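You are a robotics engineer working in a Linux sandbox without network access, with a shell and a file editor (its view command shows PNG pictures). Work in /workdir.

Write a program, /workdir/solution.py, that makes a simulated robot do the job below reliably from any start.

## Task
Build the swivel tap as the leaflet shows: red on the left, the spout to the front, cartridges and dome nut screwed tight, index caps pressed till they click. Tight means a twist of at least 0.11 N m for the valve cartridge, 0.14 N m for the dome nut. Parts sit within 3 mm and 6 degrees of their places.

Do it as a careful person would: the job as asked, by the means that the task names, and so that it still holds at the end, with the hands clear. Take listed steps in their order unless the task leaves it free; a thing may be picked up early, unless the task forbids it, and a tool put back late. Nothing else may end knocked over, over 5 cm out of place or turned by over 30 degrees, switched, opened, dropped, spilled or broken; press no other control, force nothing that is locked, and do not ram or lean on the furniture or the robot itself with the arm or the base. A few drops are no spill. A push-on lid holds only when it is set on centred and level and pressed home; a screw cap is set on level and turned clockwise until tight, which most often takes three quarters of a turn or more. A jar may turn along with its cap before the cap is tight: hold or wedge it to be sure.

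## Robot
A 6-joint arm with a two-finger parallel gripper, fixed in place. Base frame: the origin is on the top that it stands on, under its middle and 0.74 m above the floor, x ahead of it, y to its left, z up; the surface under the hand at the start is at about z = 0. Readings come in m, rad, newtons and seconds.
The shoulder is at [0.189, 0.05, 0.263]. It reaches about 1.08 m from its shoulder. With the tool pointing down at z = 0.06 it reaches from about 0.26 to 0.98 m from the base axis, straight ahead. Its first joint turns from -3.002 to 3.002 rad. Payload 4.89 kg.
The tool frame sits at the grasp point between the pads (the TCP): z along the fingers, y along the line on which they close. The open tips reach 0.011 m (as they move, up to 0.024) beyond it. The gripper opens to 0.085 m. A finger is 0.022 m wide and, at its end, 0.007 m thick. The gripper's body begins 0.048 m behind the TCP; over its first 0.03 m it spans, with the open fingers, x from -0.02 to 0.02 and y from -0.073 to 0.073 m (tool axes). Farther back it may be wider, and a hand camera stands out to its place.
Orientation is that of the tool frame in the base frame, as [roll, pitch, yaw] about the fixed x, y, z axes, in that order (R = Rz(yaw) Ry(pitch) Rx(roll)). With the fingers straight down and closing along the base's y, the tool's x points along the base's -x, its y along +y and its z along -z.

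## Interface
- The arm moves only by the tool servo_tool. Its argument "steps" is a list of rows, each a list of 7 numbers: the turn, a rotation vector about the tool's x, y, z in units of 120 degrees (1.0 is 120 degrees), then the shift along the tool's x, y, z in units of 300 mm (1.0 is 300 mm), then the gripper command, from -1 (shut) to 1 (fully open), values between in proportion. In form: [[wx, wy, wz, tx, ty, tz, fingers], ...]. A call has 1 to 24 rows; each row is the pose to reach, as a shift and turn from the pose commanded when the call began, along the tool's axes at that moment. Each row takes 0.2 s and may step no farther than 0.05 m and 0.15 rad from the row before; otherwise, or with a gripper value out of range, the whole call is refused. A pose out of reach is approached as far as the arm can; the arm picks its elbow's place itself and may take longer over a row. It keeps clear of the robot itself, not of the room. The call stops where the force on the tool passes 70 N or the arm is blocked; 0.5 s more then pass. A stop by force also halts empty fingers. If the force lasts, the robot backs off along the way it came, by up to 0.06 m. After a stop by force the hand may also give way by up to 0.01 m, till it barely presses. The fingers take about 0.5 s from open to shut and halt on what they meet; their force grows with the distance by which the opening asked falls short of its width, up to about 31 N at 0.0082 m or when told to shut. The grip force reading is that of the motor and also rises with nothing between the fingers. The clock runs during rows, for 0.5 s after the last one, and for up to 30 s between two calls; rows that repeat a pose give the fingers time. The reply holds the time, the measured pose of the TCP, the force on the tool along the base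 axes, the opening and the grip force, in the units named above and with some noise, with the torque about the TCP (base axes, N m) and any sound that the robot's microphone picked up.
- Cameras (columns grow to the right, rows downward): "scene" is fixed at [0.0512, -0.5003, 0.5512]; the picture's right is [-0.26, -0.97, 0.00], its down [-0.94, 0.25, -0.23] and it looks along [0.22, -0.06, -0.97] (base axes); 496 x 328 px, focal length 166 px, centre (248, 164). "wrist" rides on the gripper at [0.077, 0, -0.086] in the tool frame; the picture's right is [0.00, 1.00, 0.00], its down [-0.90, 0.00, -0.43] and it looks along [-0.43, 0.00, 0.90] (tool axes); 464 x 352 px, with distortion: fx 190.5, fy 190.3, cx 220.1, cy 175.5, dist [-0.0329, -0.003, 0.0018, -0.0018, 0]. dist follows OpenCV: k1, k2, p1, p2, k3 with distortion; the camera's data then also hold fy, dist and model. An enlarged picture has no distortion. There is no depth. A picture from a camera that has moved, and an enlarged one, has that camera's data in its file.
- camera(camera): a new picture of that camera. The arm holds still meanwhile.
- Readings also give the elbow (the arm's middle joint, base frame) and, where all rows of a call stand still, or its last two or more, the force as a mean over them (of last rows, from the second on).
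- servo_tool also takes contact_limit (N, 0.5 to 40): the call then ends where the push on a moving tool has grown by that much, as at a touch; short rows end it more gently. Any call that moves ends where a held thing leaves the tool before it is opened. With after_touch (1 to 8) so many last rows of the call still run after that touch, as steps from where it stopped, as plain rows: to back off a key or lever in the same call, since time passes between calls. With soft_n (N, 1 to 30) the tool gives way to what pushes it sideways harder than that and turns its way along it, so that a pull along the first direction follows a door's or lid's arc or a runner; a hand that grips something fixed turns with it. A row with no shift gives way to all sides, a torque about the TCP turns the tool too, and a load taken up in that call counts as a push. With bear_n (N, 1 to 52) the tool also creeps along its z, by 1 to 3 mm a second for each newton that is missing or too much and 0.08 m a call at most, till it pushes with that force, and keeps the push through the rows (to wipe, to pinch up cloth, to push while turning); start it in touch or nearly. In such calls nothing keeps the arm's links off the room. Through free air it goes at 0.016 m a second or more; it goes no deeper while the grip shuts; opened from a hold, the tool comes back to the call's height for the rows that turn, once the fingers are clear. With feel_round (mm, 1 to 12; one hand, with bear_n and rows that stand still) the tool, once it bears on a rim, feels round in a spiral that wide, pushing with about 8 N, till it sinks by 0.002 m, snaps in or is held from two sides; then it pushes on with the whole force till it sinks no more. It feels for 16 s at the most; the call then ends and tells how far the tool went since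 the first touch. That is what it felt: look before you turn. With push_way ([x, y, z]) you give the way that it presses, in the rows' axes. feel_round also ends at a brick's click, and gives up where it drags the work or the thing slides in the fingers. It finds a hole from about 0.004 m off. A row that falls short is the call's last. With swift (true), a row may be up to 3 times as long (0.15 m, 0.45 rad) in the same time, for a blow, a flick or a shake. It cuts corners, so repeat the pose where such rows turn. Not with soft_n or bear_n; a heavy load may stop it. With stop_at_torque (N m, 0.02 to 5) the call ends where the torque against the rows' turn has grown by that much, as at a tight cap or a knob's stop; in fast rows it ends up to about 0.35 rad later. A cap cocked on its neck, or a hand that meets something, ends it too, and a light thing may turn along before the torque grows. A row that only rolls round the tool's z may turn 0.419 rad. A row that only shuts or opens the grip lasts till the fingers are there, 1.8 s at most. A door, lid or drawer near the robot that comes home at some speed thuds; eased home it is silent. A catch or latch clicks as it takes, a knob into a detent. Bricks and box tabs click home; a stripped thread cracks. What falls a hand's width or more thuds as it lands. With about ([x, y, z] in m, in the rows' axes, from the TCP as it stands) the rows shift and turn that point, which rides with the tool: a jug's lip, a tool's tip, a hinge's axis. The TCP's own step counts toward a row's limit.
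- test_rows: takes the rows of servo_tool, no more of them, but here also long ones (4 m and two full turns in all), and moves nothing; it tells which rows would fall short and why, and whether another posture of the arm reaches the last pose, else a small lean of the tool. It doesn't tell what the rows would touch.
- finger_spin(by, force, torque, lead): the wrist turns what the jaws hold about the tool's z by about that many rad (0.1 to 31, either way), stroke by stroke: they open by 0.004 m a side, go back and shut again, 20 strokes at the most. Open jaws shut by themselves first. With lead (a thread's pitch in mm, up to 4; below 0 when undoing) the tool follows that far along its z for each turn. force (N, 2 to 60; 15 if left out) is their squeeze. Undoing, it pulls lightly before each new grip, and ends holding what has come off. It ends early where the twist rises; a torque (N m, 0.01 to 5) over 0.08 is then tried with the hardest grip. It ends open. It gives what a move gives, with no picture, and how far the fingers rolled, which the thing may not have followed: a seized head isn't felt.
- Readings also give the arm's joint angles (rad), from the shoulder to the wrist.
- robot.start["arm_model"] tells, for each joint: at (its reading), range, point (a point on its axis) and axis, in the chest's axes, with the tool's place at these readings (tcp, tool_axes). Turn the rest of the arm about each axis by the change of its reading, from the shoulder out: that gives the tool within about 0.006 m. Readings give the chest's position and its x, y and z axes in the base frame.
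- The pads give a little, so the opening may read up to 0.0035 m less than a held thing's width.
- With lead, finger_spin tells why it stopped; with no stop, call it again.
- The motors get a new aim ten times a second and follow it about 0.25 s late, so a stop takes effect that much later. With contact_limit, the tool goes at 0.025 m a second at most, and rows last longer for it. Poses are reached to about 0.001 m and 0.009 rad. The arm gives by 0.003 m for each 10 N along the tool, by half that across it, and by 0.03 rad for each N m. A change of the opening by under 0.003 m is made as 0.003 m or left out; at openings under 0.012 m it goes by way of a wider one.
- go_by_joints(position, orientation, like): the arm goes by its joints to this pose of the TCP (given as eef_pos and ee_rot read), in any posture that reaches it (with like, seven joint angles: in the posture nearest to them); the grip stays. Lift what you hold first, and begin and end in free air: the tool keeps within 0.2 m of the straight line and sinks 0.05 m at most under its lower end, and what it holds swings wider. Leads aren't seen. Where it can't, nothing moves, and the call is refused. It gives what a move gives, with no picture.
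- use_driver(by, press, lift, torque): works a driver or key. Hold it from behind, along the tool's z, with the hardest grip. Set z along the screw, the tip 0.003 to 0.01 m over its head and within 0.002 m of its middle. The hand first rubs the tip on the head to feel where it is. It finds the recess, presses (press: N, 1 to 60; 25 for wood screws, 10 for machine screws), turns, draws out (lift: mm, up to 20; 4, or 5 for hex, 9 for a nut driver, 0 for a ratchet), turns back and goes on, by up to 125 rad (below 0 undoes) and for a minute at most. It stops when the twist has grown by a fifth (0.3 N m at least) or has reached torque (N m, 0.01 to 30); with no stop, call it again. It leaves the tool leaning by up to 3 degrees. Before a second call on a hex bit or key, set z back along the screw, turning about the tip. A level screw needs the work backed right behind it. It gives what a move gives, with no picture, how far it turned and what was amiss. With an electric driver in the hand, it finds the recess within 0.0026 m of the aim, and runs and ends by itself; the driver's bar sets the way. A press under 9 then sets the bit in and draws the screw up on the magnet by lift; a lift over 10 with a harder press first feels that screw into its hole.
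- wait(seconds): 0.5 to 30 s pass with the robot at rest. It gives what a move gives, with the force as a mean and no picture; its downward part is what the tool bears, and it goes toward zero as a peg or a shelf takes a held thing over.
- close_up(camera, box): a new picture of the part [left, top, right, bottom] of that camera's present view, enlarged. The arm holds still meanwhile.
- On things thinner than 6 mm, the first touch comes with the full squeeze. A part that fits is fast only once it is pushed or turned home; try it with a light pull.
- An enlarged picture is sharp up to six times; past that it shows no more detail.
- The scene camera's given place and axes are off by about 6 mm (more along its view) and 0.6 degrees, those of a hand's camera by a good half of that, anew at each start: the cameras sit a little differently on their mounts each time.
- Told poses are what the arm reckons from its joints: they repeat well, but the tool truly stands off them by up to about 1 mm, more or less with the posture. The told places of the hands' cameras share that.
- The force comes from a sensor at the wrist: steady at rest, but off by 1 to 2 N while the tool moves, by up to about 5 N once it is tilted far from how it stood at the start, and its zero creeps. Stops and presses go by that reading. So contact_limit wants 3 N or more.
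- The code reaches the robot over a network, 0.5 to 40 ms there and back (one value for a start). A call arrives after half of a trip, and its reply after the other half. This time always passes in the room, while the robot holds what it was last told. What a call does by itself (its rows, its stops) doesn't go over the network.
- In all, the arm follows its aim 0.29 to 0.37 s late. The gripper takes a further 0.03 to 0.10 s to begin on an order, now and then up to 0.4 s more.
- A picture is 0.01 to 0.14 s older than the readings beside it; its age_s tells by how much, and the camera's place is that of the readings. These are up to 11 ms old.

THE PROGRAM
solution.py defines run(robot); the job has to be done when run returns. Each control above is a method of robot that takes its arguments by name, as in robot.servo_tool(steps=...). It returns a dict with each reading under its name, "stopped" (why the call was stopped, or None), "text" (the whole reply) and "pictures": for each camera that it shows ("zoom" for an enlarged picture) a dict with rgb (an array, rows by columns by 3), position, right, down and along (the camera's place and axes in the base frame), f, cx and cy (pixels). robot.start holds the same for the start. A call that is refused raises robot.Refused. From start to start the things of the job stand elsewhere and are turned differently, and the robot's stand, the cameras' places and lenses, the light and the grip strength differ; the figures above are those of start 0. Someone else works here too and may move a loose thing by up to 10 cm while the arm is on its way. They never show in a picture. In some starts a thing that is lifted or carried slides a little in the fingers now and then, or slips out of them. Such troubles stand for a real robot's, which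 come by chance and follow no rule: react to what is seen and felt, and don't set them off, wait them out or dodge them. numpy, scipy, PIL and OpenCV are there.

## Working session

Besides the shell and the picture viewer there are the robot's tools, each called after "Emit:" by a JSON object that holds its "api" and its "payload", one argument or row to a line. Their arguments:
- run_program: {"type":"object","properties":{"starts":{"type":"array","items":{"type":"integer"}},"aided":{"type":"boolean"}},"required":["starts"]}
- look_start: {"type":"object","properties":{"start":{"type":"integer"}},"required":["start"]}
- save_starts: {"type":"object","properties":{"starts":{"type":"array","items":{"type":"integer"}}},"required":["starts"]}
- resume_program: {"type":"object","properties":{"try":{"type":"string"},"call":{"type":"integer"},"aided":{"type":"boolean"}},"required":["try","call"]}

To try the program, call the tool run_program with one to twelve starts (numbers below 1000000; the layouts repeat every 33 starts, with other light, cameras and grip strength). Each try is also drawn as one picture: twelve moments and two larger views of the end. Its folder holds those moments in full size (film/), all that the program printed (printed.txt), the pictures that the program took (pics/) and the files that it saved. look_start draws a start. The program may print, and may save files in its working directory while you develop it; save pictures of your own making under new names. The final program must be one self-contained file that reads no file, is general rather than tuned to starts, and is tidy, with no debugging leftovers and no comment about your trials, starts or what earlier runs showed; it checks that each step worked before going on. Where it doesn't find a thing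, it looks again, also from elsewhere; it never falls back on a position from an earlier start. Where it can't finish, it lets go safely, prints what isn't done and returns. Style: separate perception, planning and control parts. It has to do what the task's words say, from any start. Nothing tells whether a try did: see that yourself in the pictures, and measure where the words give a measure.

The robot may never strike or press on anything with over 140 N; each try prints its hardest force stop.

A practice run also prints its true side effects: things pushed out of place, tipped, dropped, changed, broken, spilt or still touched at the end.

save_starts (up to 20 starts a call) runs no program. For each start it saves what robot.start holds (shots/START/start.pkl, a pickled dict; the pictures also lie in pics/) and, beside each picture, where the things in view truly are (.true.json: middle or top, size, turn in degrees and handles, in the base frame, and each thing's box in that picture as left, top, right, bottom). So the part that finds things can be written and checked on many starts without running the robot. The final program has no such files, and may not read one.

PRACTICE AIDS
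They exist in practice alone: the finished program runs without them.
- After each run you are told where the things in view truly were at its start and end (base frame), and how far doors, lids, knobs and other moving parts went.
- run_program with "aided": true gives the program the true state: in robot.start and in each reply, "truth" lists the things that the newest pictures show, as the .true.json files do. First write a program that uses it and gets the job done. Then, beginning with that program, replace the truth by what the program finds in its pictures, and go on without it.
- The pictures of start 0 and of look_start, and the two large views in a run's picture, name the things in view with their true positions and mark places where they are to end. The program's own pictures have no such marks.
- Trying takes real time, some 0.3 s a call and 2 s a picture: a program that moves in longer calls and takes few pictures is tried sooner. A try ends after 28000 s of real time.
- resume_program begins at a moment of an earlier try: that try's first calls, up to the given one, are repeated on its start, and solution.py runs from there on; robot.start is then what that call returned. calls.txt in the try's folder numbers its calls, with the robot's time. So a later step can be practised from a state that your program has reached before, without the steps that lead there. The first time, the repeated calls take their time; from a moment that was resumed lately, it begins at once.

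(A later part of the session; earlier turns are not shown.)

```bash
cd /workdir; cat dev/src/00_head.py dev/src/10_kit.py dev/src/20_view.py
```

```text
"""Build the swivel tap from its loose parts, in the order of the leaflet.

The file has five sections: the kit's measures, perception, planning, control and the job.
Lengths are in m and angles in rad, in the robot's base frame unless something else is said.
"""
from contextlib import suppress
from dataclasses import dataclass
from functools import lru_cache
from itertools import chain, islice, product
from typing import NamedTuple

import cv2
import numpy as np
from scipy import ndimage
from scipy.optimize import least_squares, minimize
from scipy.spatial.transform import Rotation

MM = 1e-3
UP = np.array([0.0, 0.0, 1.0])


class Pose(NamedTuple):
    """A frame: its origin, and its axes as the columns of a matrix."""
    p: np.ndarray
    R: np.ndarray

    def to_base(self, points):
        return np.asarray(points, float) @ self.R.T + self.p

    def to_local(self, points):
        return (np.asarray(points, float) - self.p) @ self.R

    def carry(self, local):
        """The pose in the base frame of a pose given in this frame."""
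        return Pose(self.to_base(local.p), self.R @ local.R)

    def inverse(self):
        return Pose(-self.p @ self.R, self.R.T)

    def shifted(self, shift):
        return Pose(self.p + shift, self.R)

    def at_height(self, z):
        return Pose(point(self.p, z), self.R)


def point(xy, z):
    return np.array([xy[0], xy[1], z], float)


def heading(angle):
    """Level unit vectors at these angles."""
    angle = np.asarray(angle, float)
    return np.stack([np.cos(angle), np.sin(angle), np.zeros_like(angle)], -1)


def bearing(vector):
    return np.arctan2(vector[1], vector[0])


def turn(rotation_vector):
    return Rotation.from_rotvec(rotation_vector).as_matrix()


def level_frame(xy, angle=0.0):
    return Pose(point(xy, 0.0), turn(angle * UP))


def turn_between(R0, R1):
    """The rotation vector from R0 to R1, in the axes of R0."""
    return Rotation.from_matrix(R0.T @ R1).as_rotvec()


def wrap(angle, period=2 * np.pi):
    return (angle + period / 2) % period - period / 2


def unit(vectors):
    return vectors / np.linalg.norm(vectors, axis=-1, keepdims=True)


def lean(frame):
    """The angle between a frame's z axis and the vertical."""
    return np.arccos(np.clip(frame.R[2, 2], -1, 1))


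def gap(a, b):
    """Level distance between two points."""
    return np.hypot(a[0] - b[0], a[1] - b[1])


def circle(count):
    return heading(np.arange(count) * 2 * np.pi / count)


# ======================================================================================
# The kit and the hand
# ======================================================================================

@dataclass(frozen=True, eq=False)
class Kind:
    """A sort of part. Each is round about its z axis; its heights count from its foot."""
    name: str
    steps: tuple         # (radius, height) up to which it is that thick, from the foot on
    rims: tuple          # (radius, height) of each sharp circle that shows from above
    held_rims: tuple     # the same as it shows aslant, between the fingers
    foot_rims: tuple     # radii of the sharp circles that tell that it stands on its head
    bands: tuple         # (look, inner radius, outer radius, height) of what shows from above
    rests: tuple         # heights of the foot over the table at which it may stand waiting
    shows: float         # share of its rims that shows on the tap, more than the tap has without it
    width: float         # across the place where it is gripped
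    tips: float          # height of the fingertips in the grip
    entry: float         # height of the foot over the table where it first meets the tap
    set_on: float        # the same when it is set on, before it is screwed, pressed or let go
    seat: float          # the same when it is home

    @property
    def radius(self):
        return max(radius for radius, _ in self.steps)

    @property
    def height(self):
        return self.steps[-1][1]


def _kind(name, steps, rims, bands, shows, held_rims=None, foot_rims=(), rests=(0,), **measures):
    """A Kind from measures in mm."""
    def metres(values):
        return tuple(value * MM for value in values)

    return Kind(name, *(tuple(map(metres, circles)) for circles in (steps, rims, held_rims or rims)),
                metres(foot_rims), tuple((look, *metres(sizes)) for look, *sizes in bands), metres(rests), shows,
                **{key: value * MM for key, value in measures.items()})


COLOURS = ('red', 'blue')
CARTRIDGE = {
    colour: _kind(f'{colour} cartridge', steps=[(9, 12), (13.5, 29), (9, 37), (4, 70)],
                  rims=[(9, 37), (4, 69.5)], held_rims=[(9, 36.5), (3, 70)],
                  bands=[(colour, 4.5, 8, 37), ('golden', 0, 2.5, 70), ('plain', 15, 19, 37)],
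                  shows=0.8, width=22, tips=15, entry=74, set_on=68, seat=62, rests=(6, 0))
    for colour in COLOURS}
BASE_RING = _kind('base ring', steps=[(24, 10)], rims=[(22.45, 10), (15.6, 10)],
                  bands=[('grey', 16.5, 21.5, 10), ('not grey', 0, 12, 10)],
                  shows=0.72, width=47, tips=1.5, entry=132, set_on=61, seat=58)
BEARING_RING = _kind('bearing ring', steps=[(19, 9)],
                     rims=[(19, 9), (10.45, 9)], held_rims=[(18, 9), (10.45, 8), (19, 1)],
                     bands=[('pale', 12, 17.5, 9), ('not grey', 0, 7, 9)],
                     shows=0.53, width=38, tips=1.5, entry=116, set_on=58, seat=58)
SHROUD = _kind('shroud', steps=[(21, 30)], rims=[(19, 30), (9.65, 30)], foot_rims=(21, 16),
               bands=[('grey', 11, 18, 30), ('not grey', 0, 7, 30)],
               shows=0.75, width=42, tips=12, entry=132, set_on=68, seat=68)
SPOUT = _kind('spout', steps=[(18, 37)], rims=[(17, 37), (10.35, 37), (18, 36)],
              bands=[('grey', 11.5, 16.5, 37), ('not grey', 0, 7, 37)],
              shows=0.62, width=36, tips=29, entry=116, set_on=67, seat=67, rests=(18, 0))
HANDLE = _kind('handle', steps=[(23, 24)], rims=[(20, 24), (4.45, 24)],
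               bands=[('pale', 6, 19, 24), ('not pale', 26, 30, 24), ('not pale', 0, 2.5, 24)],
               shows=0.63, width=45, tips=4, entry=132, set_on=99, seat=99)
NUT = _kind('dome nut', steps=[(17, 20.5)], rims=[(14, 20.5)],
            bands=[('grey', 0, 12, 20.5), ('not grey', 17, 21, 20.5)],
            shows=0.65, width=33, tips=4, entry=116, set_on=115, seat=104.5)
CAP = {
    colour: _kind(f'{colour} cap', steps=[(9.5, 13)],
                  rims=[(8, 13), (9.4, 10), (9.3, 0)], held_rims=[(8, 13), (9.1, 0)], foot_rims=(9.5, 4),
                  bands=[(colour, 0, 7, 13), ('plain', 13, 17, 13)],
                  shows=0.45, width=19, tips=2, entry=132, set_on=125, seat=123)
    for colour in COLOURS}

# The middle line of the spout's tube, in the spout's frame, where it points along x.
TUBE = np.array([(x, 0, z) for x, z in [(24, 18), (36, 18.5), (48, 24), (60, 29.5), (72, 35), (84, 41), (96, 46.5),
                                        (108, 52), (121, 51), (130, 41), (132, 27)]]) * MM
TUBE_RADIUS = 9.5 * MM
NOSE_DIP, TUBE_SAG = np.radians(8.5), np.radians(4)    # on the table: standing, and lying on its side
STEM_SAG = np.radians(9)                               # of a cartridge that lies on the table
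HEXAGON_WIDTH = 25 * MM                                # between what its flats and its corners measure
UPSIDE_DOWN = np.diag([1.0, -1.0, -1.0])
TOPPLING = (*CARTRIDGE.values(), SPOUT)                # apt to fall over; all other kinds are squat cylinders

# The stand, in its own frame: x from the blue cartridge to the red one.
STAND_HALF, STAND_TOP = (110 * MM, 50 * MM), 18 * MM
STAND_PLACES = {'blue': -75 * MM, 'red': -20 * MM, 'peg': 60 * MM}
PEG_RADIUS, PEG_TOP = 9 * MM, 53 * MM

# The body, in its own frame: x to the right as seen from the front, y to the back.
STATION = {'red': -76 * MM, 'middle': 0.0, 'blue': 76 * MM}
DOT_FRONT, DOT_RADIUS = 43.2 * MM, 8 * MM
BOARD_TOP, DECK_TOP, BAR_TOP, SOCKET_TOP, STUD_TOP = 20 * MM, 36 * MM, 58 * MM, 74 * MM, 116 * MM
BOARD_HALF, DECK_HALF, BAR_HALF = (143 * MM, 61 * MM), (131 * MM, 58 * MM), (101 * MM, 26 * MM)
SOCKET_RIMS = (14.3 * MM, 10.5 * MM)
STUD_RIM = 5 * MM
FITTINGS = {'red': (15 * MM, SOCKET_TOP), 'middle': (10 * MM, STUD_TOP), 'blue': (15 * MM, SOCKET_TOP)}

# The leaflet's steps: what goes on which station.
STEPS = [(CARTRIDGE['red'], 'red'), (CARTRIDGE['blue'], 'blue'),
         (BASE_RING, 'red'), (BASE_RING, 'blue'), (BEARING_RING, 'middle'),
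         (SHROUD, 'red'), (SHROUD, 'blue'), (SPOUT, 'middle'),
         (HANDLE, 'red'), (HANDLE, 'blue'), (NUT, 'middle'),
         (CAP['red'], 'red'), (CAP['blue'], 'blue')]

# Pitch in mm and twist in N m of what is screwed; the twist leaves a margin over what is asked.
THREADS = {CARTRIDGE['red']: (2.0, 0.2), CARTRIDGE['blue']: (2.0, 0.2), NUT: (1.75, 0.22)}

# The hand, in the tool frame.
FULL_OPENING = 85 * MM
CAMERA_MOUNT = Pose(np.array([0.0768, 0.0, -0.0862]),
                    Rotation.from_euler('xyz', [-0.4446, 0.0, np.pi / 2]).as_matrix())


def tip_reach(opening):
    """How far the fingertips stand out beyond the TCP; they swing forward as they close."""
    return np.interp(opening / MM, [8, 19, 28, 38, 48, 58, 70, 85],
                     [24.3, 24.1, 23.6, 22.9, 21.3, 19.5, 16.0, 10.8]) * MM


@lru_cache
def solids(kind):
    """The convex pieces that make up a part, each as two rings of points in its frame.

    They are slimmer than the part by what its rounded edges take from its outline.
    """
    ring, bottoms, rounding = circle(16), [0.0] + [height for _, height in kind.steps], 0.7 * MM
    pieces = [ring * (radius - rounding) + np.multiply.outer([[bottom], [top]], UP)
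              for (radius, top), bottom in zip(kind.steps, bottoms)]
    if kind is SPOUT:
        side = np.array([0.0, 1.0, 0.0])
        rings = [place + (TUBE_RADIUS - rounding) * ring @ [side, np.cross(way, side), way]
                 for place, way in zip(TUBE, unit(np.gradient(TUBE, axis=0)))]
        pieces += zip(rings, rings[1:])
    return np.reshape(pieces, (len(pieces), -1, 3))


def on_its_side(kind):
    """The axes with which a part may lie on the table; x is about level."""
    if kind is SPOUT:
        return [turn([0, TUBE_SAG, 0]) @ turn([side * np.pi / 2, 0, 0]) for side in (1, -1)]
    return [turn([np.pi / 2 + STEM_SAG * (kind in CARTRIDGE.values()), 0, 0])]


@dataclass(eq=False)
class Part:
    """A part where it was seen or put: the frame of its foot, with z along its axis."""
    kind: Kind
    frame: Pose
    score: float = 1.0

    @property
    def top(self):
        """The middle of its first rim."""
        return self.frame.to_base(self.kind.rims[0][1] * UP)

    @property
    def lies(self):
        return lean(self.frame) > 0.5

    @property
    def on_head(self):
        return self.frame.R[2, 2] < -0.7

    @property
    def middle(self):
        return self.frame.to_base(solids(self.kind).mean((0, 1)))

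    @property
    def reach(self):
        """How far it reaches from its middle."""
        return np.linalg.norm(self.surface() - self.middle, axis=1).max()

    def turned_over(self):
        """The part that fills the same place the other way round."""
        return Part(self.kind, self.frame.carry(Pose(self.kind.height * UP, UPSIDE_DOWN)), self.score)

    def levelled(self):
        """The same part; if it is round and lies on its side, with its x axis level."""
        foot, axes = self.frame
        if self.kind is SPOUT or not self.lies or axes[2, 2] < -0.999:
            return self
        level = unit(np.cross(UP, axes[:, 2]))
        return Part(self.kind, Pose(foot, np.stack([level, np.cross(axes[:, 2], level), axes[:, 2]], 1)), self.score)

    def settled(self):
        """The part once it is let go on the table, where one that leans a little drops onto its foot."""
        return self.levelled() if self.lies or self.kind is SPOUT else Part(self.kind, level_frame(self.frame.p))

    def surface(self):
        """Points spread over its outside."""
        points = [circle(16) * radius + z * UP for radius, height in self.kind.steps
                  for z in np.linspace(0, height, 4)]
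        if self.kind is SPOUT:
            points += [TUBE + TUBE_RADIUS * way for way in (*np.eye(3), *-np.eye(3))]
        return self.frame.to_base(np.concatenate(points))

    def posts(self):
        """Upright cylinders from the table up that enclose it, as (place, radius, top)."""
        if lean(self.frame) < 0.2:
            posts = [(self.frame.p, radius, self.frame.p[2] + height) for radius, height in self.kind.steps]
        else:
            balls = [(self.frame.to_base(z * UP), radius) for radius, height in self.kind.steps
                     for z in np.linspace(0.2, 0.8, 3) * height]
            posts = [(place, radius, place[2] + radius) for place, radius in balls]
        if self.kind is SPOUT:
            posts += [(place, TUBE_RADIUS, place[2] + TUBE_RADIUS) for place in self.frame.to_base(TUBE)]
        return posts


# ======================================================================================
# Perception
# ======================================================================================

def ramp(value, low, high):
    """0 at low, 1 at high, level beyond both."""
    return np.clip((value - low) / (high - low), 0.0, 1.0)


def tints(rgb):
    """How red (against green) and how yellow (against blue) colours are, whatever the light."""
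    total = rgb.sum(-1) + 20.0
    return (rgb[..., 0] - rgb[..., 1]) / total, (rgb[..., 1] - rgb[..., 2]) / total


def likeness(rgb, colour):
    """From 0 to 1, how much colours look like red or blue plastic, or like brass."""
    red, yellow = tints(rgb)
    if colour == 'red':
        return ramp(red - 1.5 * np.maximum(yellow, 0), 0.06, 0.2)
    if colour == 'blue':
        return ramp(-yellow - red, 0.04, 0.18)
    return ramp(yellow, 0.14, 0.22)


class View:
    """A picture and the camera that took it."""

    def __init__(self, picture, mount=CAMERA_MOUNT, hand=None):
        self.rgb = np.asarray(picture['rgb'], np.float32)
        self.focal = np.array([picture['f'], picture.get('fy', picture['f'])])
        self.centre = np.array([picture['cx'], picture['cy']])
        self.distortion = picture.get('dist')
        axes = np.stack([picture['right'], picture['down'], picture['along']], 1)
        axes = Rotation.from_matrix(axes).as_matrix() @ CAMERA_MOUNT.R.T
        self.tool = Pose(np.array(picture['position']) - axes @ CAMERA_MOUNT.p, axes)
        self.set_mount(mount)
        self.clear = np.ones(self.rgb.shape[:2], np.float32)
        self.covers = []    # (radius, top) of what stands on the axis of the part that is looked at
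        if hand is not None:
            self._blank(hand)

    def set_mount(self, mount):
        self.camera = Pose(self.tool.to_base(mount.p), self.tool.R @ mount.R)

    def _blank(self, blocks):
        """Marks what the hand's own blocks (corners in the tool frame) hide."""
        for corners in blocks:
            pixels = self.project(self.tool.to_base(corners), bend=False)
            if np.isfinite(pixels).all():
                cv2.fillConvexPoly(self.clear, cv2.convexHull(pixels.astype(np.int32)), 0.0)
        margin = 2 * int(0.015 * self.focal[0]) + 1
        self.clear = cv2.erode(self.clear, np.ones((margin, margin), np.uint8))

    def project(self, points, bend=True):
        """Pixels of points; not a number for those behind the camera."""
        local = self.camera.to_local(points)
        depth = np.where(local[..., 2] > 0.01, local[..., 2], np.nan)
        x, y = local[..., 0] / depth, local[..., 1] / depth
        if bend and self.distortion is not None:
            k1, k2, p1, p2, k3 = self.distortion
            r2 = np.minimum(x * x + y * y, 4.0)
            scale = 1 + r2 * (k1 + r2 * (k2 + r2 * k3))
            x, y = (x * scale + 2 * p1 * x * y + p2 * (r2 + 2 * x * x),
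                    y * scale + p1 * (r2 + 2 * y * y) + 2 * p2 * x * y)
        return np.stack([x, y], -1) * self.focal + self.centre

    def sample(self, points, image=None):
        """Values of the picture (or of an image like it) at points; not a number where unseen."""
        image = self.rgb if image is None else image
        pixels = np.clip(np.nan_to_num(self.project(points), nan=-9.0) - 0.5, -9, 9999).astype(np.float32)
        count = pixels.size // 2
        sheet = np.resize(pixels, (count // 256 + 1, 256, 2))
        values = cv2.remap(image, sheet, None, cv2.INTER_LINEAR).astype(np.float32)
        values[cv2.remap(self.clear, sheet, None, cv2.INTER_LINEAR) < 0.999] = np.nan
        return values.reshape(-1, *image.shape[2:])[:count].reshape(pixels.shape[:-1] + image.shape[2:])


class Grid:
    """Square cells over a patch of a frame's xy plane."""

    def __init__(self, frame, half, cell):
        self.frame, self.cell = frame, cell
        self.middle = np.round(np.array([half[1], half[0]]) / cell).astype(int)
        rows, columns = np.indices(2 * self.middle + 1)
        self.floor = self.place(rows, columns)

    def place(self, row, column):
        x, y = (column - self.middle[1]) * self.cell, (row - self.middle[0]) * self.cell
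        return self.frame.to_base(np.stack([x, y, np.zeros_like(x)], -1))

    def index(self, points):
        local = self.frame.to_local(points)
        return local[..., 1] / self.cell + self.middle[0], local[..., 0] / self.cell + self.middle[1]

    def level(self, z):
        return self.floor + z * self.frame.R[:, 2]


def mean_seen(values, otherwise=0.0):
    """The mean over the last axis, with what is unseen counted as `otherwise`."""
    return np.where(np.isnan(values), otherwise, values).mean(-1)


# ---- the body ------------------------------------------------------------------------

def find_body(view):
    """The frame of the body in a view, and how well it matches, from 0 to 1.

    The body is a dark deck under a bright bar with three brass fittings. The front is told by
    the coloured dots, as far as they show.
    """
    light = view.rgb.mean(-1)
    brass = likeness(view.rgb, 'brass')
    red, yellow = tints(view.rgb)
    grey = ramp(red + yellow, 0.13, 0.07)
    dark = ramp(light / np.median(light), 0.75, 0.5)
    outline = [(x, y) for x in np.linspace(-0.115, 0.115, 7) for y in (-0.047, 0.047)]
    outline += [(x, y) for x in (-0.12, 0.12) for y in (-0.02, 0.02)]
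    around = [(x, y) for x in (-0.1, 0.0, 0.1) for y in (-0.12, 0.12)] + [(-0.2, 0), (0.2, 0)]
    cues = [
        (dark, [(x, y, DECK_TOP) for x, y in outline]),
        (grey * (1 - dark), [(x, y, BAR_TOP) for x in (-0.04, 0.04) for y in (-0.012, 0.012)]),
        (brass, [(STATION['red'], 0, SOCKET_TOP) + 0.012 * way for way in circle(6)]),
        (brass, [(STATION['blue'], 0, SOCKET_TOP) + 0.012 * way for way in circle(6)]),
        (brass, [(0, 0, z) for z in np.linspace(0.07, 0.11, 4)]),
        (1 - dark, [(x, y, 0.0) for x, y in around]),
    ]
    grid = Grid(level_frame((0, 0)), (1.1, 1.1), 4 * MM)
    post = np.nan_to_num(view.sample(grid.level(0.09), brass))
    seeds = grid.floor[post > 0.25]
    if len(seeds) == 0:
        return None, 0.0
    seeds = seeds[::len(seeds) // 1500 + 1]
    best = (0.0, None)
    for angle in np.arange(0, np.pi, np.radians(3)):
        R = turn(angle * UP)
        fits = [mean_seen(view.sample(seeds[:, None] + np.array(points) @ R.T, image), 0.2)
                for image, points in cues]
        match = np.exp(np.mean(np.log(np.array(fits) + 0.1), 0)) - 0.1
        if match.max() > best[0]:
            best = (match.max(), level_frame(seeds[match.argmax()], angle))
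    match, body = best
    if body is None:
        return None, 0.0
    turned = level_frame(body.p, bearing(-body.R[:, 0]))
    return max(body, turned, key=lambda frame: dots_shown(view, frame)), match


def dot_place(body, colour):
    return body.to_base([STATION[colour], -DOT_FRONT, DECK_TOP])


def dots_shown(view, body):
    """How plainly the red and the blue dot show where this body frame has them, from 0 to 1."""
    patch = np.concatenate([circle(8) * r for r in (2 * MM, 5 * MM)])
    return np.mean([mean_seen(likeness(view.sample(dot_place(body, colour) + patch), colour))
                    for colour in COLOURS])
```

```bash
cd /workdir; cat dev/src/22_rims.py
```

```text
# ---- circles -------------------------------------------------------------------------

def edge_channels(rgb):
    """Brightness and two tints, scaled so that a step of 0.1 is a plain edge in any of them."""
    red, yellow = tints(rgb)
    return np.stack([0.5 * np.log(rgb.mean(-1) + 15.0), 1.5 * red, 1.5 * yellow], -1)


def ring_offsets(radius, cell):
    """Offsets from the middle of a square kernel that holds a circle, as complex numbers."""
    span = np.arange(-int(radius / cell) - 2, int(radius / cell) + 3) * cell
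    return span[None, :] + 1j * span[:, None]


def correlate(image, kernel):
    return cv2.filter2D(image.astype(np.float32), -1, kernel.astype(np.float32), borderType=cv2.BORDER_CONSTANT)


class Plan:
    """A view redrawn as seen from straight above, true to scale at one height."""

    def __init__(self, view, grid, z):
        self.cell = grid.cell
        rgb = view.sample(grid.level(z))
        seen = np.isfinite(rgb[..., 0]).astype(np.float32)
        self.seen = cv2.erode(seen, np.ones((7, 7), np.uint8))
        self.rgb = np.nan_to_num(rgb)
        smooth = cv2.GaussianBlur(edge_channels(self.rgb), (0, 0), 0.9)
        along_y, along_x = np.gradient(smooth, axis=(0, 1))
        doubled = ((along_x + 1j * along_y) ** 2).sum(-1)
        self.edges = doubled / (np.abs(doubled) + 0.012 ** 2) * self.seen

    def rim(self, radius):
        """For each cell, how much of a circle of this radius shows round it, up to 1."""
        offsets = ring_offsets(radius, self.cell)
        weight = np.exp(-0.5 * ((np.abs(offsets) - radius) / (0.6 * self.cell)) ** 2)
        kernel = weight / weight.sum() * np.exp(2j * np.angle(offsets))
        return correlate(self.edges.real, kernel.real) + correlate(self.edges.imag, kernel.imag)

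    def band(self, image, inner, outer):
        """For each cell, the mean of an image over a ring-shaped band round it."""
        distance = np.abs(ring_offsets(outer, self.cell))
        kernel = (distance >= inner) & (distance <= outer)
        return correlate(image * self.seen, kernel / kernel.sum())


def even_contrast(profiles):
    """Like edge_channels for rows of colours, but so that blur leaves an edge in its place."""
    light = (profiles + 15.0) ** 1.4
    red, green, blue = np.moveaxis(0.36 * light / light.mean((1, 2), keepdims=True), -1, 0)
    return np.stack([(red + green + blue) / 3, red - green, green - blue], -1)


def open_ways(eye, covers, radius, height):
    """The ways from the axis in which no higher cylinder (radius, height) hides a rim from the eye."""
    ways = circle(64)
    for other_radius, other_height in covers:
        if other_height > height:
            places = ways * radius + height * UP
            shares = np.linspace(0.1, 1, 10)[:, None, None] * (other_height - height) / (eye[2] - height)
            crossings = places + (eye - places) * shares
            ways = ways[np.hypot(crossings[..., 0], crossings[..., 1]).min(0) > other_radius + 0.2 * MM]
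    return ways


def trace_rims(view, frame, rims, window):
    """The edges that lie nearest to a part's rims, as rows of (place, radius, height); the number
    of places where edges are due; and the share of those that is in view."""
    steps = np.linspace(-2 * window, 2 * window, 41)
    covers = [*rims, *((radius, top - frame.p[2]) for radius, top in view.covers)]
    found, seen = [], []
    for radius, height in rims:
        ways = open_ways(frame.to_local(view.camera.p), covers, radius, height)
        if len(ways) == 0:
            continue
        places = frame.to_base(ways[:, None] * (radius + steps)[:, None] + height * UP)
        profiles = view.sample(places)
        visible = np.isfinite(profiles).all((1, 2))
        slope = ndimage.gaussian_filter1d(even_contrast(np.nan_to_num(profiles)), 2.5, axis=1, order=1, mode='nearest')
        strength = np.linalg.norm(slope, axis=-1) * 2.5 * np.sqrt(2 * np.pi)
        inner = strength[:, 1:-1]
        peaks = (inner > strength[:, :-2]) & (inner >= strength[:, 2:]) & (inner > 0.025)
        merit = peaks * np.sqrt(inner) * np.exp(-0.5 * (steps[1:-1] / window) ** 2)
        for row in np.flatnonzero(visible & (merit.max(1) > 0)):
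            k = merit[row].argmax() + 1
            before, peak, after = strength[row, k - 1:k + 2]
            fraction = 0.5 * (before - after) / (before - 2 * peak + after)
            place = places[row, k] + fraction * (places[row, k + 1] - places[row, k])
            found.append([*place, radius, height])
        seen.extend(visible)
    return np.array(found).reshape(-1, 5), len(seen), np.mean(seen or [0])


def rim_errors(view, frame, edges):
    """How far traced edges lie outside the rims of a part with this frame."""
    eye = frame.to_local(view.camera.p)
    rays = frame.to_local(edges[:, :3]) - eye
    hits = eye + rays * ((edges[:, 4] - eye[2]) / rays[:, 2])[:, None]
    return np.hypot(hits[:, 0], hits[:, 1]) - edges[:, 3]


def fit_rims(views, frame_of, spread, rims, windows=(1.5 * MM, 0.8 * MM, 0.6 * MM)):
    """Fits a part's rims to the edges in some views.

    frame_of turns the unknowns into the part's frame; they start at zero and are expected to stay
    within about `spread`. Gives the frame and the share of the rims that lies on edges.
    """
    spread = np.asarray(spread, float)
    unknowns = np.zeros(len(spread))
    for window in windows:
        traced = [(view, *trace_rims(view, frame_of(unknowns), rims, window)) for view in views]
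        traced = [(view, edges, due * max(seen, 0.7)) for view, edges, due, seen in traced if seen >= 0.4]
        if sum(len(edges) for _, edges, _ in traced) < 16:
            return frame_of(unknowns), 0.0

        def misses(x):
            frame = frame_of(x)
            return np.concatenate([rim_errors(view, frame, edges) for view, edges, _ in traced]) / window

        def errors(x):
            miss = misses(x)
            return np.concatenate([0.6 * np.sign(miss) * np.sqrt(np.log1p((miss / 0.3) ** 2)), x / spread])

        unknowns = least_squares(errors, unknowns, x_scale=spread).x
    on_edge = np.exp(-(misses(unknowns) / 0.85) ** 2).sum()
    return frame_of(unknowns), on_edge / sum(due for _, _, due in traced)


def slid(frame):
    """The frames that differ from this one by a shift across its z axis."""
    return lambda x: Pose(frame.to_base(point(x, 0)), frame.R)


def slid_and_tipped(frame, height):
    """The frames that differ from this one by any shift, and by a tilt about a point of its axis."""
    def frame_of(x):
        R = frame.R @ turn(point(x[3:], 0))
        return Pose(frame.to_base(x[:3] + height * UP) - height * R[:, 2], R)

    return frame_of


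def search_rims(view, frame, rims, search):
    """The frame within `search` across the z axis of this one where the rims fit, and how well."""
    grid = Grid(frame, np.full(2, search + rims[0][0] + 4 * MM), 0.6 * MM)
    plans = {height: Plan(view, grid, height) for height in {h for _, h in rims}}
    response = sum(plans[height].rim(radius) for radius, height in rims)
    response[np.linalg.norm(grid.floor - frame.p, axis=-1) > search] = -np.inf
    start = Pose(grid.floor.reshape(-1, 3)[response.argmax()], frame.R)
    return fit_rims([view], slid(start), (3 * MM, 3 * MM), rims)


def locate(view, part, search, shifts=(0.0,)):
    """A part as a close view shows it, near where it is expected.

    It is taken to have the expected height and tilt unless plainly different ones fit better;
    those are sought from each of the shifts along its axis. Height shows by size, so it is less
    sure for a small part.
    """
    rims = part.kind.rims
    best = Part(part.kind, *search_rims(view, part.frame, rims, search))
    to_beat = max(best.score + 0.04, 0.65)
    for shift in shifts:
        start, _ = search_rims(view, part.frame.shifted(shift * part.frame.R[:, 2]), rims, search)
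        frame, fit = fit_rims([view], slid_and_tipped(start, rims[0][1]), (3 * MM,) * 3 + (0.1, 0.1), rims,
                              (2.5 * MM, 1.5 * MM, 0.8 * MM, 0.6 * MM))
        change = part.frame.inverse().carry(frame)
        if fit > to_beat and (abs(change.p[2]) > (5 * MM) ** 2 / rims[0][0] or lean(change) > np.radians(1.5)):
            best, to_beat = Part(part.kind, frame, fit), fit
    return best


def locate_on_head(view, part, search):
    """A squat part as it would stand on its head near this place, scored by the rims of its foot."""
    kind = part.kind
    if not kind.foot_rims:
        return Part(kind, part.frame, 0.0)
    rims = [(radius, kind.height) for radius in kind.foot_rims]
    return Part(kind, *search_rims(view, level_frame(part.middle), rims, search)).turned_over()


def locate_held(view, part):
    """A part as it shows between the fingers: it may have slid along the pads or tipped between them."""
    rims, pivot, axes = part.kind.held_rims, part.top, view.tool.R

    def pinched(slide):
        def frame_of(x):
            R = turn(x[3] * axes[:, 1])
            return Pose(pivot + axes @ (x[:3] + slide) + R @ (part.frame.p - pivot), R @ part.frame.R)

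        return frame_of

    best = Part(part.kind, part.frame, 0.0)
    for along, across in product((0, 3, 6, 10, 14), (0, 3, -3)):
        frame, fit = fit_rims([view], pinched(np.array([across, 0, along]) * MM), (2 * MM, 0.5 * MM, 2 * MM, 0.03),
                              rims, (2 * MM, 1.2 * MM, 0.8 * MM, 0.6 * MM))
        if fit > best.score + 0.03:
            best = Part(part.kind, frame, fit)
        if best.score > 0.88:
            break
    return best


# ---- the camera's mount --------------------------------------------------------------

BODY_MARKS = ([((STATION[colour], -DOT_FRONT, DECK_TOP), [(DOT_RADIUS, 0.0)]) for colour in COLOURS]
              + [((STATION[colour], 0.0, SOCKET_TOP), [(r, 0.0) for r in SOCKET_RIMS]) for colour in COLOURS]
              + [((0.0, 0.0, STUD_TOP), [(STUD_RIM, 0.0)])])


def sight_marks(view, body, search):
    """The marks of the bare body that a view shows, as (view, place on the body, pixel)."""
    sightings = []
    for mark, rims in BODY_MARKS:
        frame, fit = search_rims(view, Pose(body.to_base(mark), body.R), rims, min(search, 1.5 * rims[0][0]))
        if fit > 0.5:
            sightings.append((view, np.array(mark), view.project(frame.p)))
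    return sightings


def solve_mount(sightings, body):
    """The camera's true mount and the body's frame that explain the sightings best, and the
    typical error that is left."""
    spread = np.array([4 * MM] * 3 + [0.008] * 3 + [0.02, 0.02, 0.1])

    def unpack(x):
        mount = Pose(CAMERA_MOUNT.p + x[:3], turn(x[3:6]) @ CAMERA_MOUNT.R)
        return mount, level_frame(body.p[:2] + x[6:8], bearing(body.R[:, 0]) + x[8])

    def misses(x):
        mount, frame = unpack(x)
        result = []
        for view, mark, pixel in sightings:
            view.set_mount(mount)
            place = frame.to_base(mark)
            result.append((view.project(place) - pixel) / view.focal * np.linalg.norm(place - view.camera.p))
        return np.array(result)

    def errors(x):
        return np.concatenate([misses(x).ravel() / (0.25 * MM), x / spread])

    x = least_squares(errors, np.zeros(9), loss='soft_l1', x_scale=spread).x
    x = least_squares(errors, x, loss='cauchy', x_scale=spread).x
    return (*unpack(x), np.median(np.linalg.norm(misses(x), axis=1)))
```

```bash
cd /workdir; cat dev/src/24_parts.py
```

```text
# ---- loose parts ---------------------------------------------------------------------

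def wood_of(view):
    """The brightness and the two tints of the wooden table in a view."""
    rgb = view.rgb[::4, ::4][view.clear[::4, ::4] > 0]
    red, yellow = tints(rgb)
    wooden = (red > 0.025) & (red < 0.13) & (yellow > 0.035) & (yellow < 0.12)
    if wooden.mean() < 0.05:
        return 135.0, 0.07, 0.07
    return np.median(rgb[wooden].mean(-1)), np.median(red[wooden]), np.median(yellow[wooden])


def looks(rgb, wood):
    """For each look that tells parts apart, how much these colours have it, from 0 to 1."""
    red, yellow = tints(rgb)
    light, warmth = rgb.mean(-1) / wood[0], 1 + (red - wood[1] + yellow - wood[2]) / 0.15    # both are 1 for wood
    found = {colour: likeness(rgb, colour) for colour in COLOURS}
    found['golden'] = ramp(yellow - wood[2], 0.0, 0.06)
    found['grey'] = ramp(warmth, 0.75, 0.45) * ramp(light, 0.3, 0.5) * (1 - found['blue'])
    found['pale'] = ramp(warmth, 0.85, 0.6) * ramp(light, 0.7, 1.0) * (1 - found['blue'])
    found['wooden'] = ramp(warmth, 0.5, 0.7) * ramp(warmth, 1.9, 1.5)
    found['plain'] = 1 - np.maximum(found['red'], found['blue'])
    found['not grey'], found['not pale'] = 1 - found['grey'], 1 - found['pale']
    return found


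def on_body(body, points, margin=0.0):
    return (np.abs(body.to_local(points)[..., :2]) < np.add(BOARD_HALF, margin)).all(-1)


def hidden_by_body(view, body, points):
    """Whether the body stands between the camera and these points."""
    eye, local = body.to_local(view.camera.p), body.to_local(points)
    hidden = np.zeros(local.shape[:-1], bool)
    for half, top in ((DECK_HALF, DECK_TOP), (BAR_HALF, 0.1)):
        z = np.maximum(top, local[..., 2:])
        crossing = eye + (local - eye) * (z - eye[2]) / (local[..., 2:] - eye[2])
        hidden |= (np.abs(crossing[..., :2]) < half).all(-1)
    return hidden


def steepness(view, points):
    """A weight that falls as the camera sees these points more from the side."""
    ray = points - view.camera.p
    return (ray[..., 2] ** 2 / (ray ** 2).sum(-1)) ** 2


def match_kinds(view, grid, body, kinds):
    """For each kind and height of rest: how well it matches at each cell, and how well it shows."""
    wood = wood_of(view)

    @lru_cache(maxsize=2)
    def plan_at(z):
        plan = Plan(view, grid, z)
        plan.seen[hidden_by_body(view, body, grid.level(z))] = 0
        return plan, looks(plan.rgb, wood)

    for kind, rest in sorted(((kind, rest) for kind in kinds for rest in kind.rests),
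                             key=lambda pair: pair[0].height + pair[1]):
        cues = []
        for name, inner, outer, height in kind.bands:
            plan, look = plan_at(rest + height)
            cues.append(plan.band(look[name], inner, outer))
        plan, _ = plan_at(rest + kind.rims[0][1])
        if kind.bands[0][0] not in COLOURS:
            cues += [plan.rim(radius) / 0.8 for radius, _ in (2 * kind.rims)[:2]]
        match = np.prod(np.clip(cues, 0.05, 1), 0) ** (2 / len(cues))
        yield kind, rest, match, ramp(plan.band(plan.seen, 0, kind.radius), 0.7, 1.0)


def propose_parts(views, grid, body, kinds):
    """The places on a grid where the views agree that one of these kinds may stand."""
    totals = {}
    for view in views:
        weight = steepness(view, grid.floor).astype(np.float32)
        for kind, rest, match, shown in match_kinds(view, grid, body, kinds):
            totals[kind, rest] = totals.get((kind, rest), 0) + np.array([match, np.ones_like(match)]) * shown * weight
    off_body, proposals = ~on_body(body, grid.floor), []
    for (kind, rest), (total, weight) in totals.items():
        score = total / np.maximum(weight, 0.4) * off_body
        for row, column in np.argwhere((score > 0.35) & (score == ndimage.maximum_filter(score, 9))):
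            proposals.append(Part(kind, level_frame(grid.floor[row, column]).at_height(rest), score[row, column]))
    return proposals


def best_views(views, points, count=3):
    """The views that show most of these points, the steepest first."""
    showing = [view for view in views if np.isfinite(view.sample(points)).mean() > 0.8]
    return sorted(showing, key=lambda view: -steepness(view, points.mean(0)))[:count]


def confirm(views, part):
    """A proposed part, fitted to its rims and scored by them."""
    kind = part.kind
    frame, fit = fit_rims(best_views(views, part.top + circle(8) * kind.radius), slid(part.frame),
                          (3 * MM, 3 * MM), kind.rims, (1.5 * MM, 0.8 * MM))
    usual = abs(frame.p[2] - kind.rests[0]) < MM
    return Part(kind, frame, fit * np.sqrt(part.score) * (1.0 if usual else 0.8))


def foreign(view):
    """An image of how much a view shows something other than wood."""
    return 1 - looks(view.rgb, wood_of(view))['wooden']


def find_tube(views, hub, angles=np.radians(np.arange(0, 360, 3))):
    """The spout that has this standing hub, scored by its tube: a bar of metal with wood to both sides."""
    images = [foreign(view) for view in views]

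    def posed(angle, dip):
        R = turn(angle * UP) @ turn([0, dip, 0])
        return Pose(point(hub.top - SPOUT.height * R[:, 2], hub.frame.p[2] + SPOUT.radius * np.sin(dip)), R)

    def match(frame):
        line = frame.to_base(TUBE)
        total, weights = 0.0, 0.0
        for view, image in zip(views, images):
            across = unit(np.cross(np.gradient(line, axis=0), line - view.camera.p))
            inside, beside = (view.sample(line + np.multiply.outer(offsets, across) * MM, image).mean(0)
                              for offsets in ((-4.5, 0, 4.5), (-15, -10.5, 10.5, 15)))
            cues = inside * (1 - beside)
            weight = ramp(np.isfinite(cues).mean(), 0.5, 1.0) * steepness(view, frame.p)
            total, weights = total + mean_seen(cues, 0.3) * weight, weights + weight
        return total / max(weights, 0.2)

    dips = (0.0, NOSE_DIP) if hub.frame.p[2] < 5 * MM else (0.0,)
    rough = max(angles, key=lambda angle: match(posed(angle, 0.0)))
    frame = max((posed(rough + step, dip) for step in np.radians(np.arange(-4, 4.1, 0.5)) for dip in dips), key=match)
    return Part(SPOUT, frame, match(frame))


def overlap(a, b):
    return any(gap(p, q) < 0.8 * (r + s) for p, r, _ in a.posts() for q, s, _ in b.posts())


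def find_parts(views, grid, body, wanted):
    """The loose parts in the views, as far as they are in the list of wanted kinds."""
    candidates = [confirm(views, part) for part in propose_parts(views, grid, body, list(dict.fromkeys(wanted)))]
    hubs = sorted((part for part in candidates if part.kind is SPOUT), key=lambda part: -part.score)[:8]
    candidates = [part for part in candidates if part.kind is not SPOUT]
    for hub in hubs:
        spout = find_tube(best_views(views, hub.top[None]), hub)
        candidates.append(Part(SPOUT, spout.frame, np.sqrt(hub.score) * ramp(spout.score, 0.3, 0.6)))
    found, wanted = [], list(wanted)
    for part in sorted(candidates, key=lambda part: -part.score):
        least = 0.6 if part.kind is SPOUT else 0.3
        if part.score > least and part.kind in wanted and not any(overlap(part, other) for other in found):
            found.append(part)
            wanted.remove(part.kind)
    return found


def find_stand(parts):
    """The frame of the stand, told by the two cartridges in it; None unless both are there."""
    feet = {colour: part.frame.p for part in parts for colour in COLOURS if part.kind is CARTRIDGE[colour]}
    if len(feet) < 2 or abs(gap(*feet.values()) - (STAND_PLACES['red'] - STAND_PLACES['blue'])) > 6 * MM:
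        return None
    angle = bearing(feet['red'] - feet['blue'])
    return level_frame(feet['red'] - STAND_PLACES['red'] * heading(angle), angle)


# ---- fallen parts --------------------------------------------------------------------

ON_HEAD = 0.75    # share of the foot's rims that shows when a part stands on its head


def own_look(view, kind):
    """An image of how much a view shows what a kind is made of."""
    look = looks(view.rgb, wood_of(view))
    for own, other in (COLOURS, COLOURS[::-1]):
        if kind is CAP[own]:
            return look[own]
        if kind is CARTRIDGE[own]:
            return np.maximum(likeness(view.rgb, 'brass'), look[own]) * (1 - look[other])
    return (1 - look['wooden']) * (1 - look['golden']) * look['plain']


def silhouette(pieces, shape):
    """An image of what convex pieces cover; their points are given as (column, row)."""
    image = np.zeros(shape, np.uint8)
    for pixels in np.clip(np.nan_to_num(pieces), -2000, 2000):
        cv2.fillConvexPoly(image, cv2.convexHull(np.round(16 * pixels).astype(np.int32)), 255, cv2.LINE_AA, 4)
    return image.astype(np.float32) / 255


def fringe(image, width):
    """The band, so many pixels wide, round what an image covers."""
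    size = 2 * int(round(width)) + 1
    return cv2.dilate(image, cv2.getStructuringElement(cv2.MORPH_ELLIPSE, (size, size))) - image


def covered(view, part):
    return silhouette(view.project(part.frame.to_base(solids(part.kind))) - 0.5, view.rgb.shape[:2])


def uncovered(view, parts):
    return np.prod([1 - covered(view, part) for part in parts], 0)


def propose_fallen(views, grid, kind, others):
    """The places on a grid and the attitudes in which the outline of a part matches, the best first."""
    images = [own_look(view, kind) * uncovered(view, others) for view in views]
    attitudes = [np.eye(3), *on_its_side(kind)] + [UPSIDE_DOWN] * (kind is SPOUT)
    middle = solids(kind).mean((0, 1))
    local = solids(kind) - middle
    half = int(np.linalg.norm(local, axis=-1).max() / grid.cell) + 8
    proposals = []
    for attitude, floor in product(attitudes, (0.0, STAND_TOP)):
        places = grid.level(floor - (local @ attitude[2]).min())
        shown = np.array([view.sample(places, image) for view, image in zip(views, images)])
        weights = np.array([steepness(view, places) ** 4 for view in views]) * np.isfinite(shown)
        own, other = ((np.nan_to_num(share) * weights).sum(0) / np.maximum(weights.sum(0), 1e-6)
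                      for share in (shown, 1 - shown))
        scores, angles = np.zeros((2, *own.shape))
        for angle in np.radians(np.arange(0, 360, 6)):
            pieces = local @ (turn(angle * UP) @ attitude).T @ grid.frame.R
            inside = silhouette(pieces[..., :2] / grid.cell + half, (2 * half + 1,) * 2)
            beside = fringe(inside, 6 * MM / grid.cell)
            match = correlate(own, inside / inside.sum()) * correlate(other, beside / beside.sum()) ** 2
            angles[match > scores] = angle
            scores = np.maximum(scores, match)
        for cell in map(tuple, np.argwhere((scores > 0.32) & (scores == ndimage.maximum_filter(scores, half)))):
            R = turn(angles[cell] * UP) @ attitude
            proposals.append(Part(kind, Pose(places[cell] - R @ middle, R), scores[cell]))
    return sorted(proposals, key=lambda part: -part.score)


def fit_outline(views, part, others):
    """A part, shifted and turned above the table till its outline fits in views from several sides."""
    known = [view.clear * uncovered(view, others) for view in views]
    images = [own_look(view, part.kind) * weight for view, weight in zip(views, known)]
    gains = [image - 0.4 * weight for image, weight in zip(images, known)]
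    pivot, reach = part.middle, part.reach

    def moved(x):
        R = turn(x[3:] * MM / (0.5 * reach))
        return Part(part.kind, Pose(pivot + x[:3] * MM + R @ (part.frame.p - pivot), R @ part.frame.R))

    def loss(x):
        trial = moved(x)
        sunk = max(0.0, -trial.frame.to_base(solids(part.kind))[..., 2].min() - 0.5 * MM)
        return -sum(np.vdot(covered(view, trial), gain) for view, gain in zip(views, gains)) * (1 - sunk / 0.05)

    x = np.zeros(6)
    for step in (6.0, 2.0):
        x = minimize(loss, x, method='Nelder-Mead', options=dict(
            initial_simplex=np.vstack([x, x + step * np.eye(6)]), xatol=0.3, fatol=np.inf, maxfev=300)).x
    fitted, scores = moved(x), []
    for view, image, weight in zip(views, images, known):
        inside = covered(view, fitted)
        beside = fringe(inside, 5 * MM * view.focal[0] / np.linalg.norm(pivot - view.camera.p))
        share_inside, share_beside = (np.vdot(mask, image) / (np.vdot(mask, weight) + 1) for mask in (inside, beside))
        scores.append(share_inside * (1 - share_beside) ** 2)
    return Part(part.kind, fitted.frame, np.mean(scores)).levelled()


def shows_colour(view, part):
    """Whether a part that is red or blue somewhere shows that colour."""
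    colour, inside = part.kind.bands[0][0], covered(view, part)
    return colour not in COLOURS or np.vdot(inside, likeness(view.rgb, colour)) > 0.03 * inside.sum()


def locate_on_end(view, part):
    """A squat part near this place, on its foot or on its head as its rims fit best."""
    upright = locate(view, Part(part.kind, level_frame(part.middle)), 8 * MM, ())
    on_head = locate_on_head(view, part, 8 * MM)
    return on_head if on_head.score > ON_HEAD else upright


def locate_fallen(views, guess, others):
    """A part, however it lies, in close views from above and from the sides; None if it isn't there.

    The ends of a squat part that lies on its side are taken to be as the guess has them.
    """
    grid = Grid(level_frame(guess.middle), np.full(2, guess.reach + 0.04), 1.5 * MM)
    starts = [*propose_fallen(views, grid, guess.kind, others)[:4], guess]
    if guess.kind not in TOPPLING:
        standing = max((locate_on_end(views[0], start) for start in starts), key=lambda part: part.score)
        if standing.score > 0.7:
            return standing
        starts = [start.turned_over() if start.frame.R[:, 2] @ guess.frame.R[:, 2] < 0 else start for start in starts]
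    fits = [fit_outline(views, start, others) for start in starts]
    return max((part for part in fits if part.score > 0.5 and any(shows_colour(view, part) for view in views)),
               key=lambda part: part.score, default=None)


# ---- the table -----------------------------------------------------------------------

class Ground:
    """Where the table is bare, and the large things that rise from it.

    Pale ones (the leaflet) and dark ones (the robot's own plate) are taken to rise steeply from
    their outlines, leaning away from the line of the body.
    """

    SLOPE, PALE_TOP, DARK_TOP = 3.0, 0.28, 0.1

    def __init__(self, views, body):
        self.grid = Grid(body, (0.75, 0.55), 5 * MM)
        wooden, light = [], []
        for view in views:
            rgb, wood = view.sample(self.grid.floor), wood_of(view)
            wooden.append(np.where(np.isfinite(rgb[..., 0]), looks(np.nan_to_num(rgb), wood)['wooden'], -1))
            light.append(np.nan_to_num(rgb.mean(-1)) / wood[0])
        wooden, pale = np.max(wooden, 0), np.max(light, 0) > 0.6
        at_body = on_body(body, self.grid.floor, 0.02)
        other = (wooden >= 0) & (wooden < 0.5) & ~at_body
        self.to_edge = self._outside(self._large(wooden < 0.5) & ~at_body)
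        tall = ndimage.binary_dilation(self._large(other & pale), iterations=12, mask=wooden < 0)    # may go on unseen
        self.rises = [(self._outside(tall), self.PALE_TOP), (self._outside(self._large(other & ~pale)), self.DARK_TOP)]

    @staticmethod
    def _large(cells):
        """The large patches among these cells, with their holes and notches filled."""
        cells = cells.astype(np.uint8)
        for operation, size in ((cv2.MORPH_CLOSE, 3), (cv2.MORPH_OPEN, 13), (cv2.MORPH_CLOSE, 19)):
            cells = cv2.morphologyEx(cells, operation, np.ones((size, size), np.uint8))
        return cells > 0

    def _outside(self, cells):
        """For each cell, how far it lies outside these cells; below zero within them."""
        if not cells.any():
            return np.ones(cells.shape)
        return (ndimage.distance_transform_edt(~cells) - ndimage.distance_transform_edt(cells)) * self.grid.cell

    def _read(self, image, points):
        return ndimage.map_coordinates(image, self.grid.index(points), order=1, mode='nearest')

    def room(self, points):
        """How far points lie inside the open table."""
        return self._read(self.to_edge, points)

    def clearance(self, points, headroom):
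        """The least level distance from the points to the things that rise higher."""
        body, z = self.grid.frame, points[:, 2] - headroom
        feet = points - np.outer(np.sign(body.to_local(points)[:, 1]) * z / self.SLOPE, body.R[:, 1])
        return min(np.where(z < top, self._read(outside, feet), 1.0).min() for outside, top in self.rises)
```

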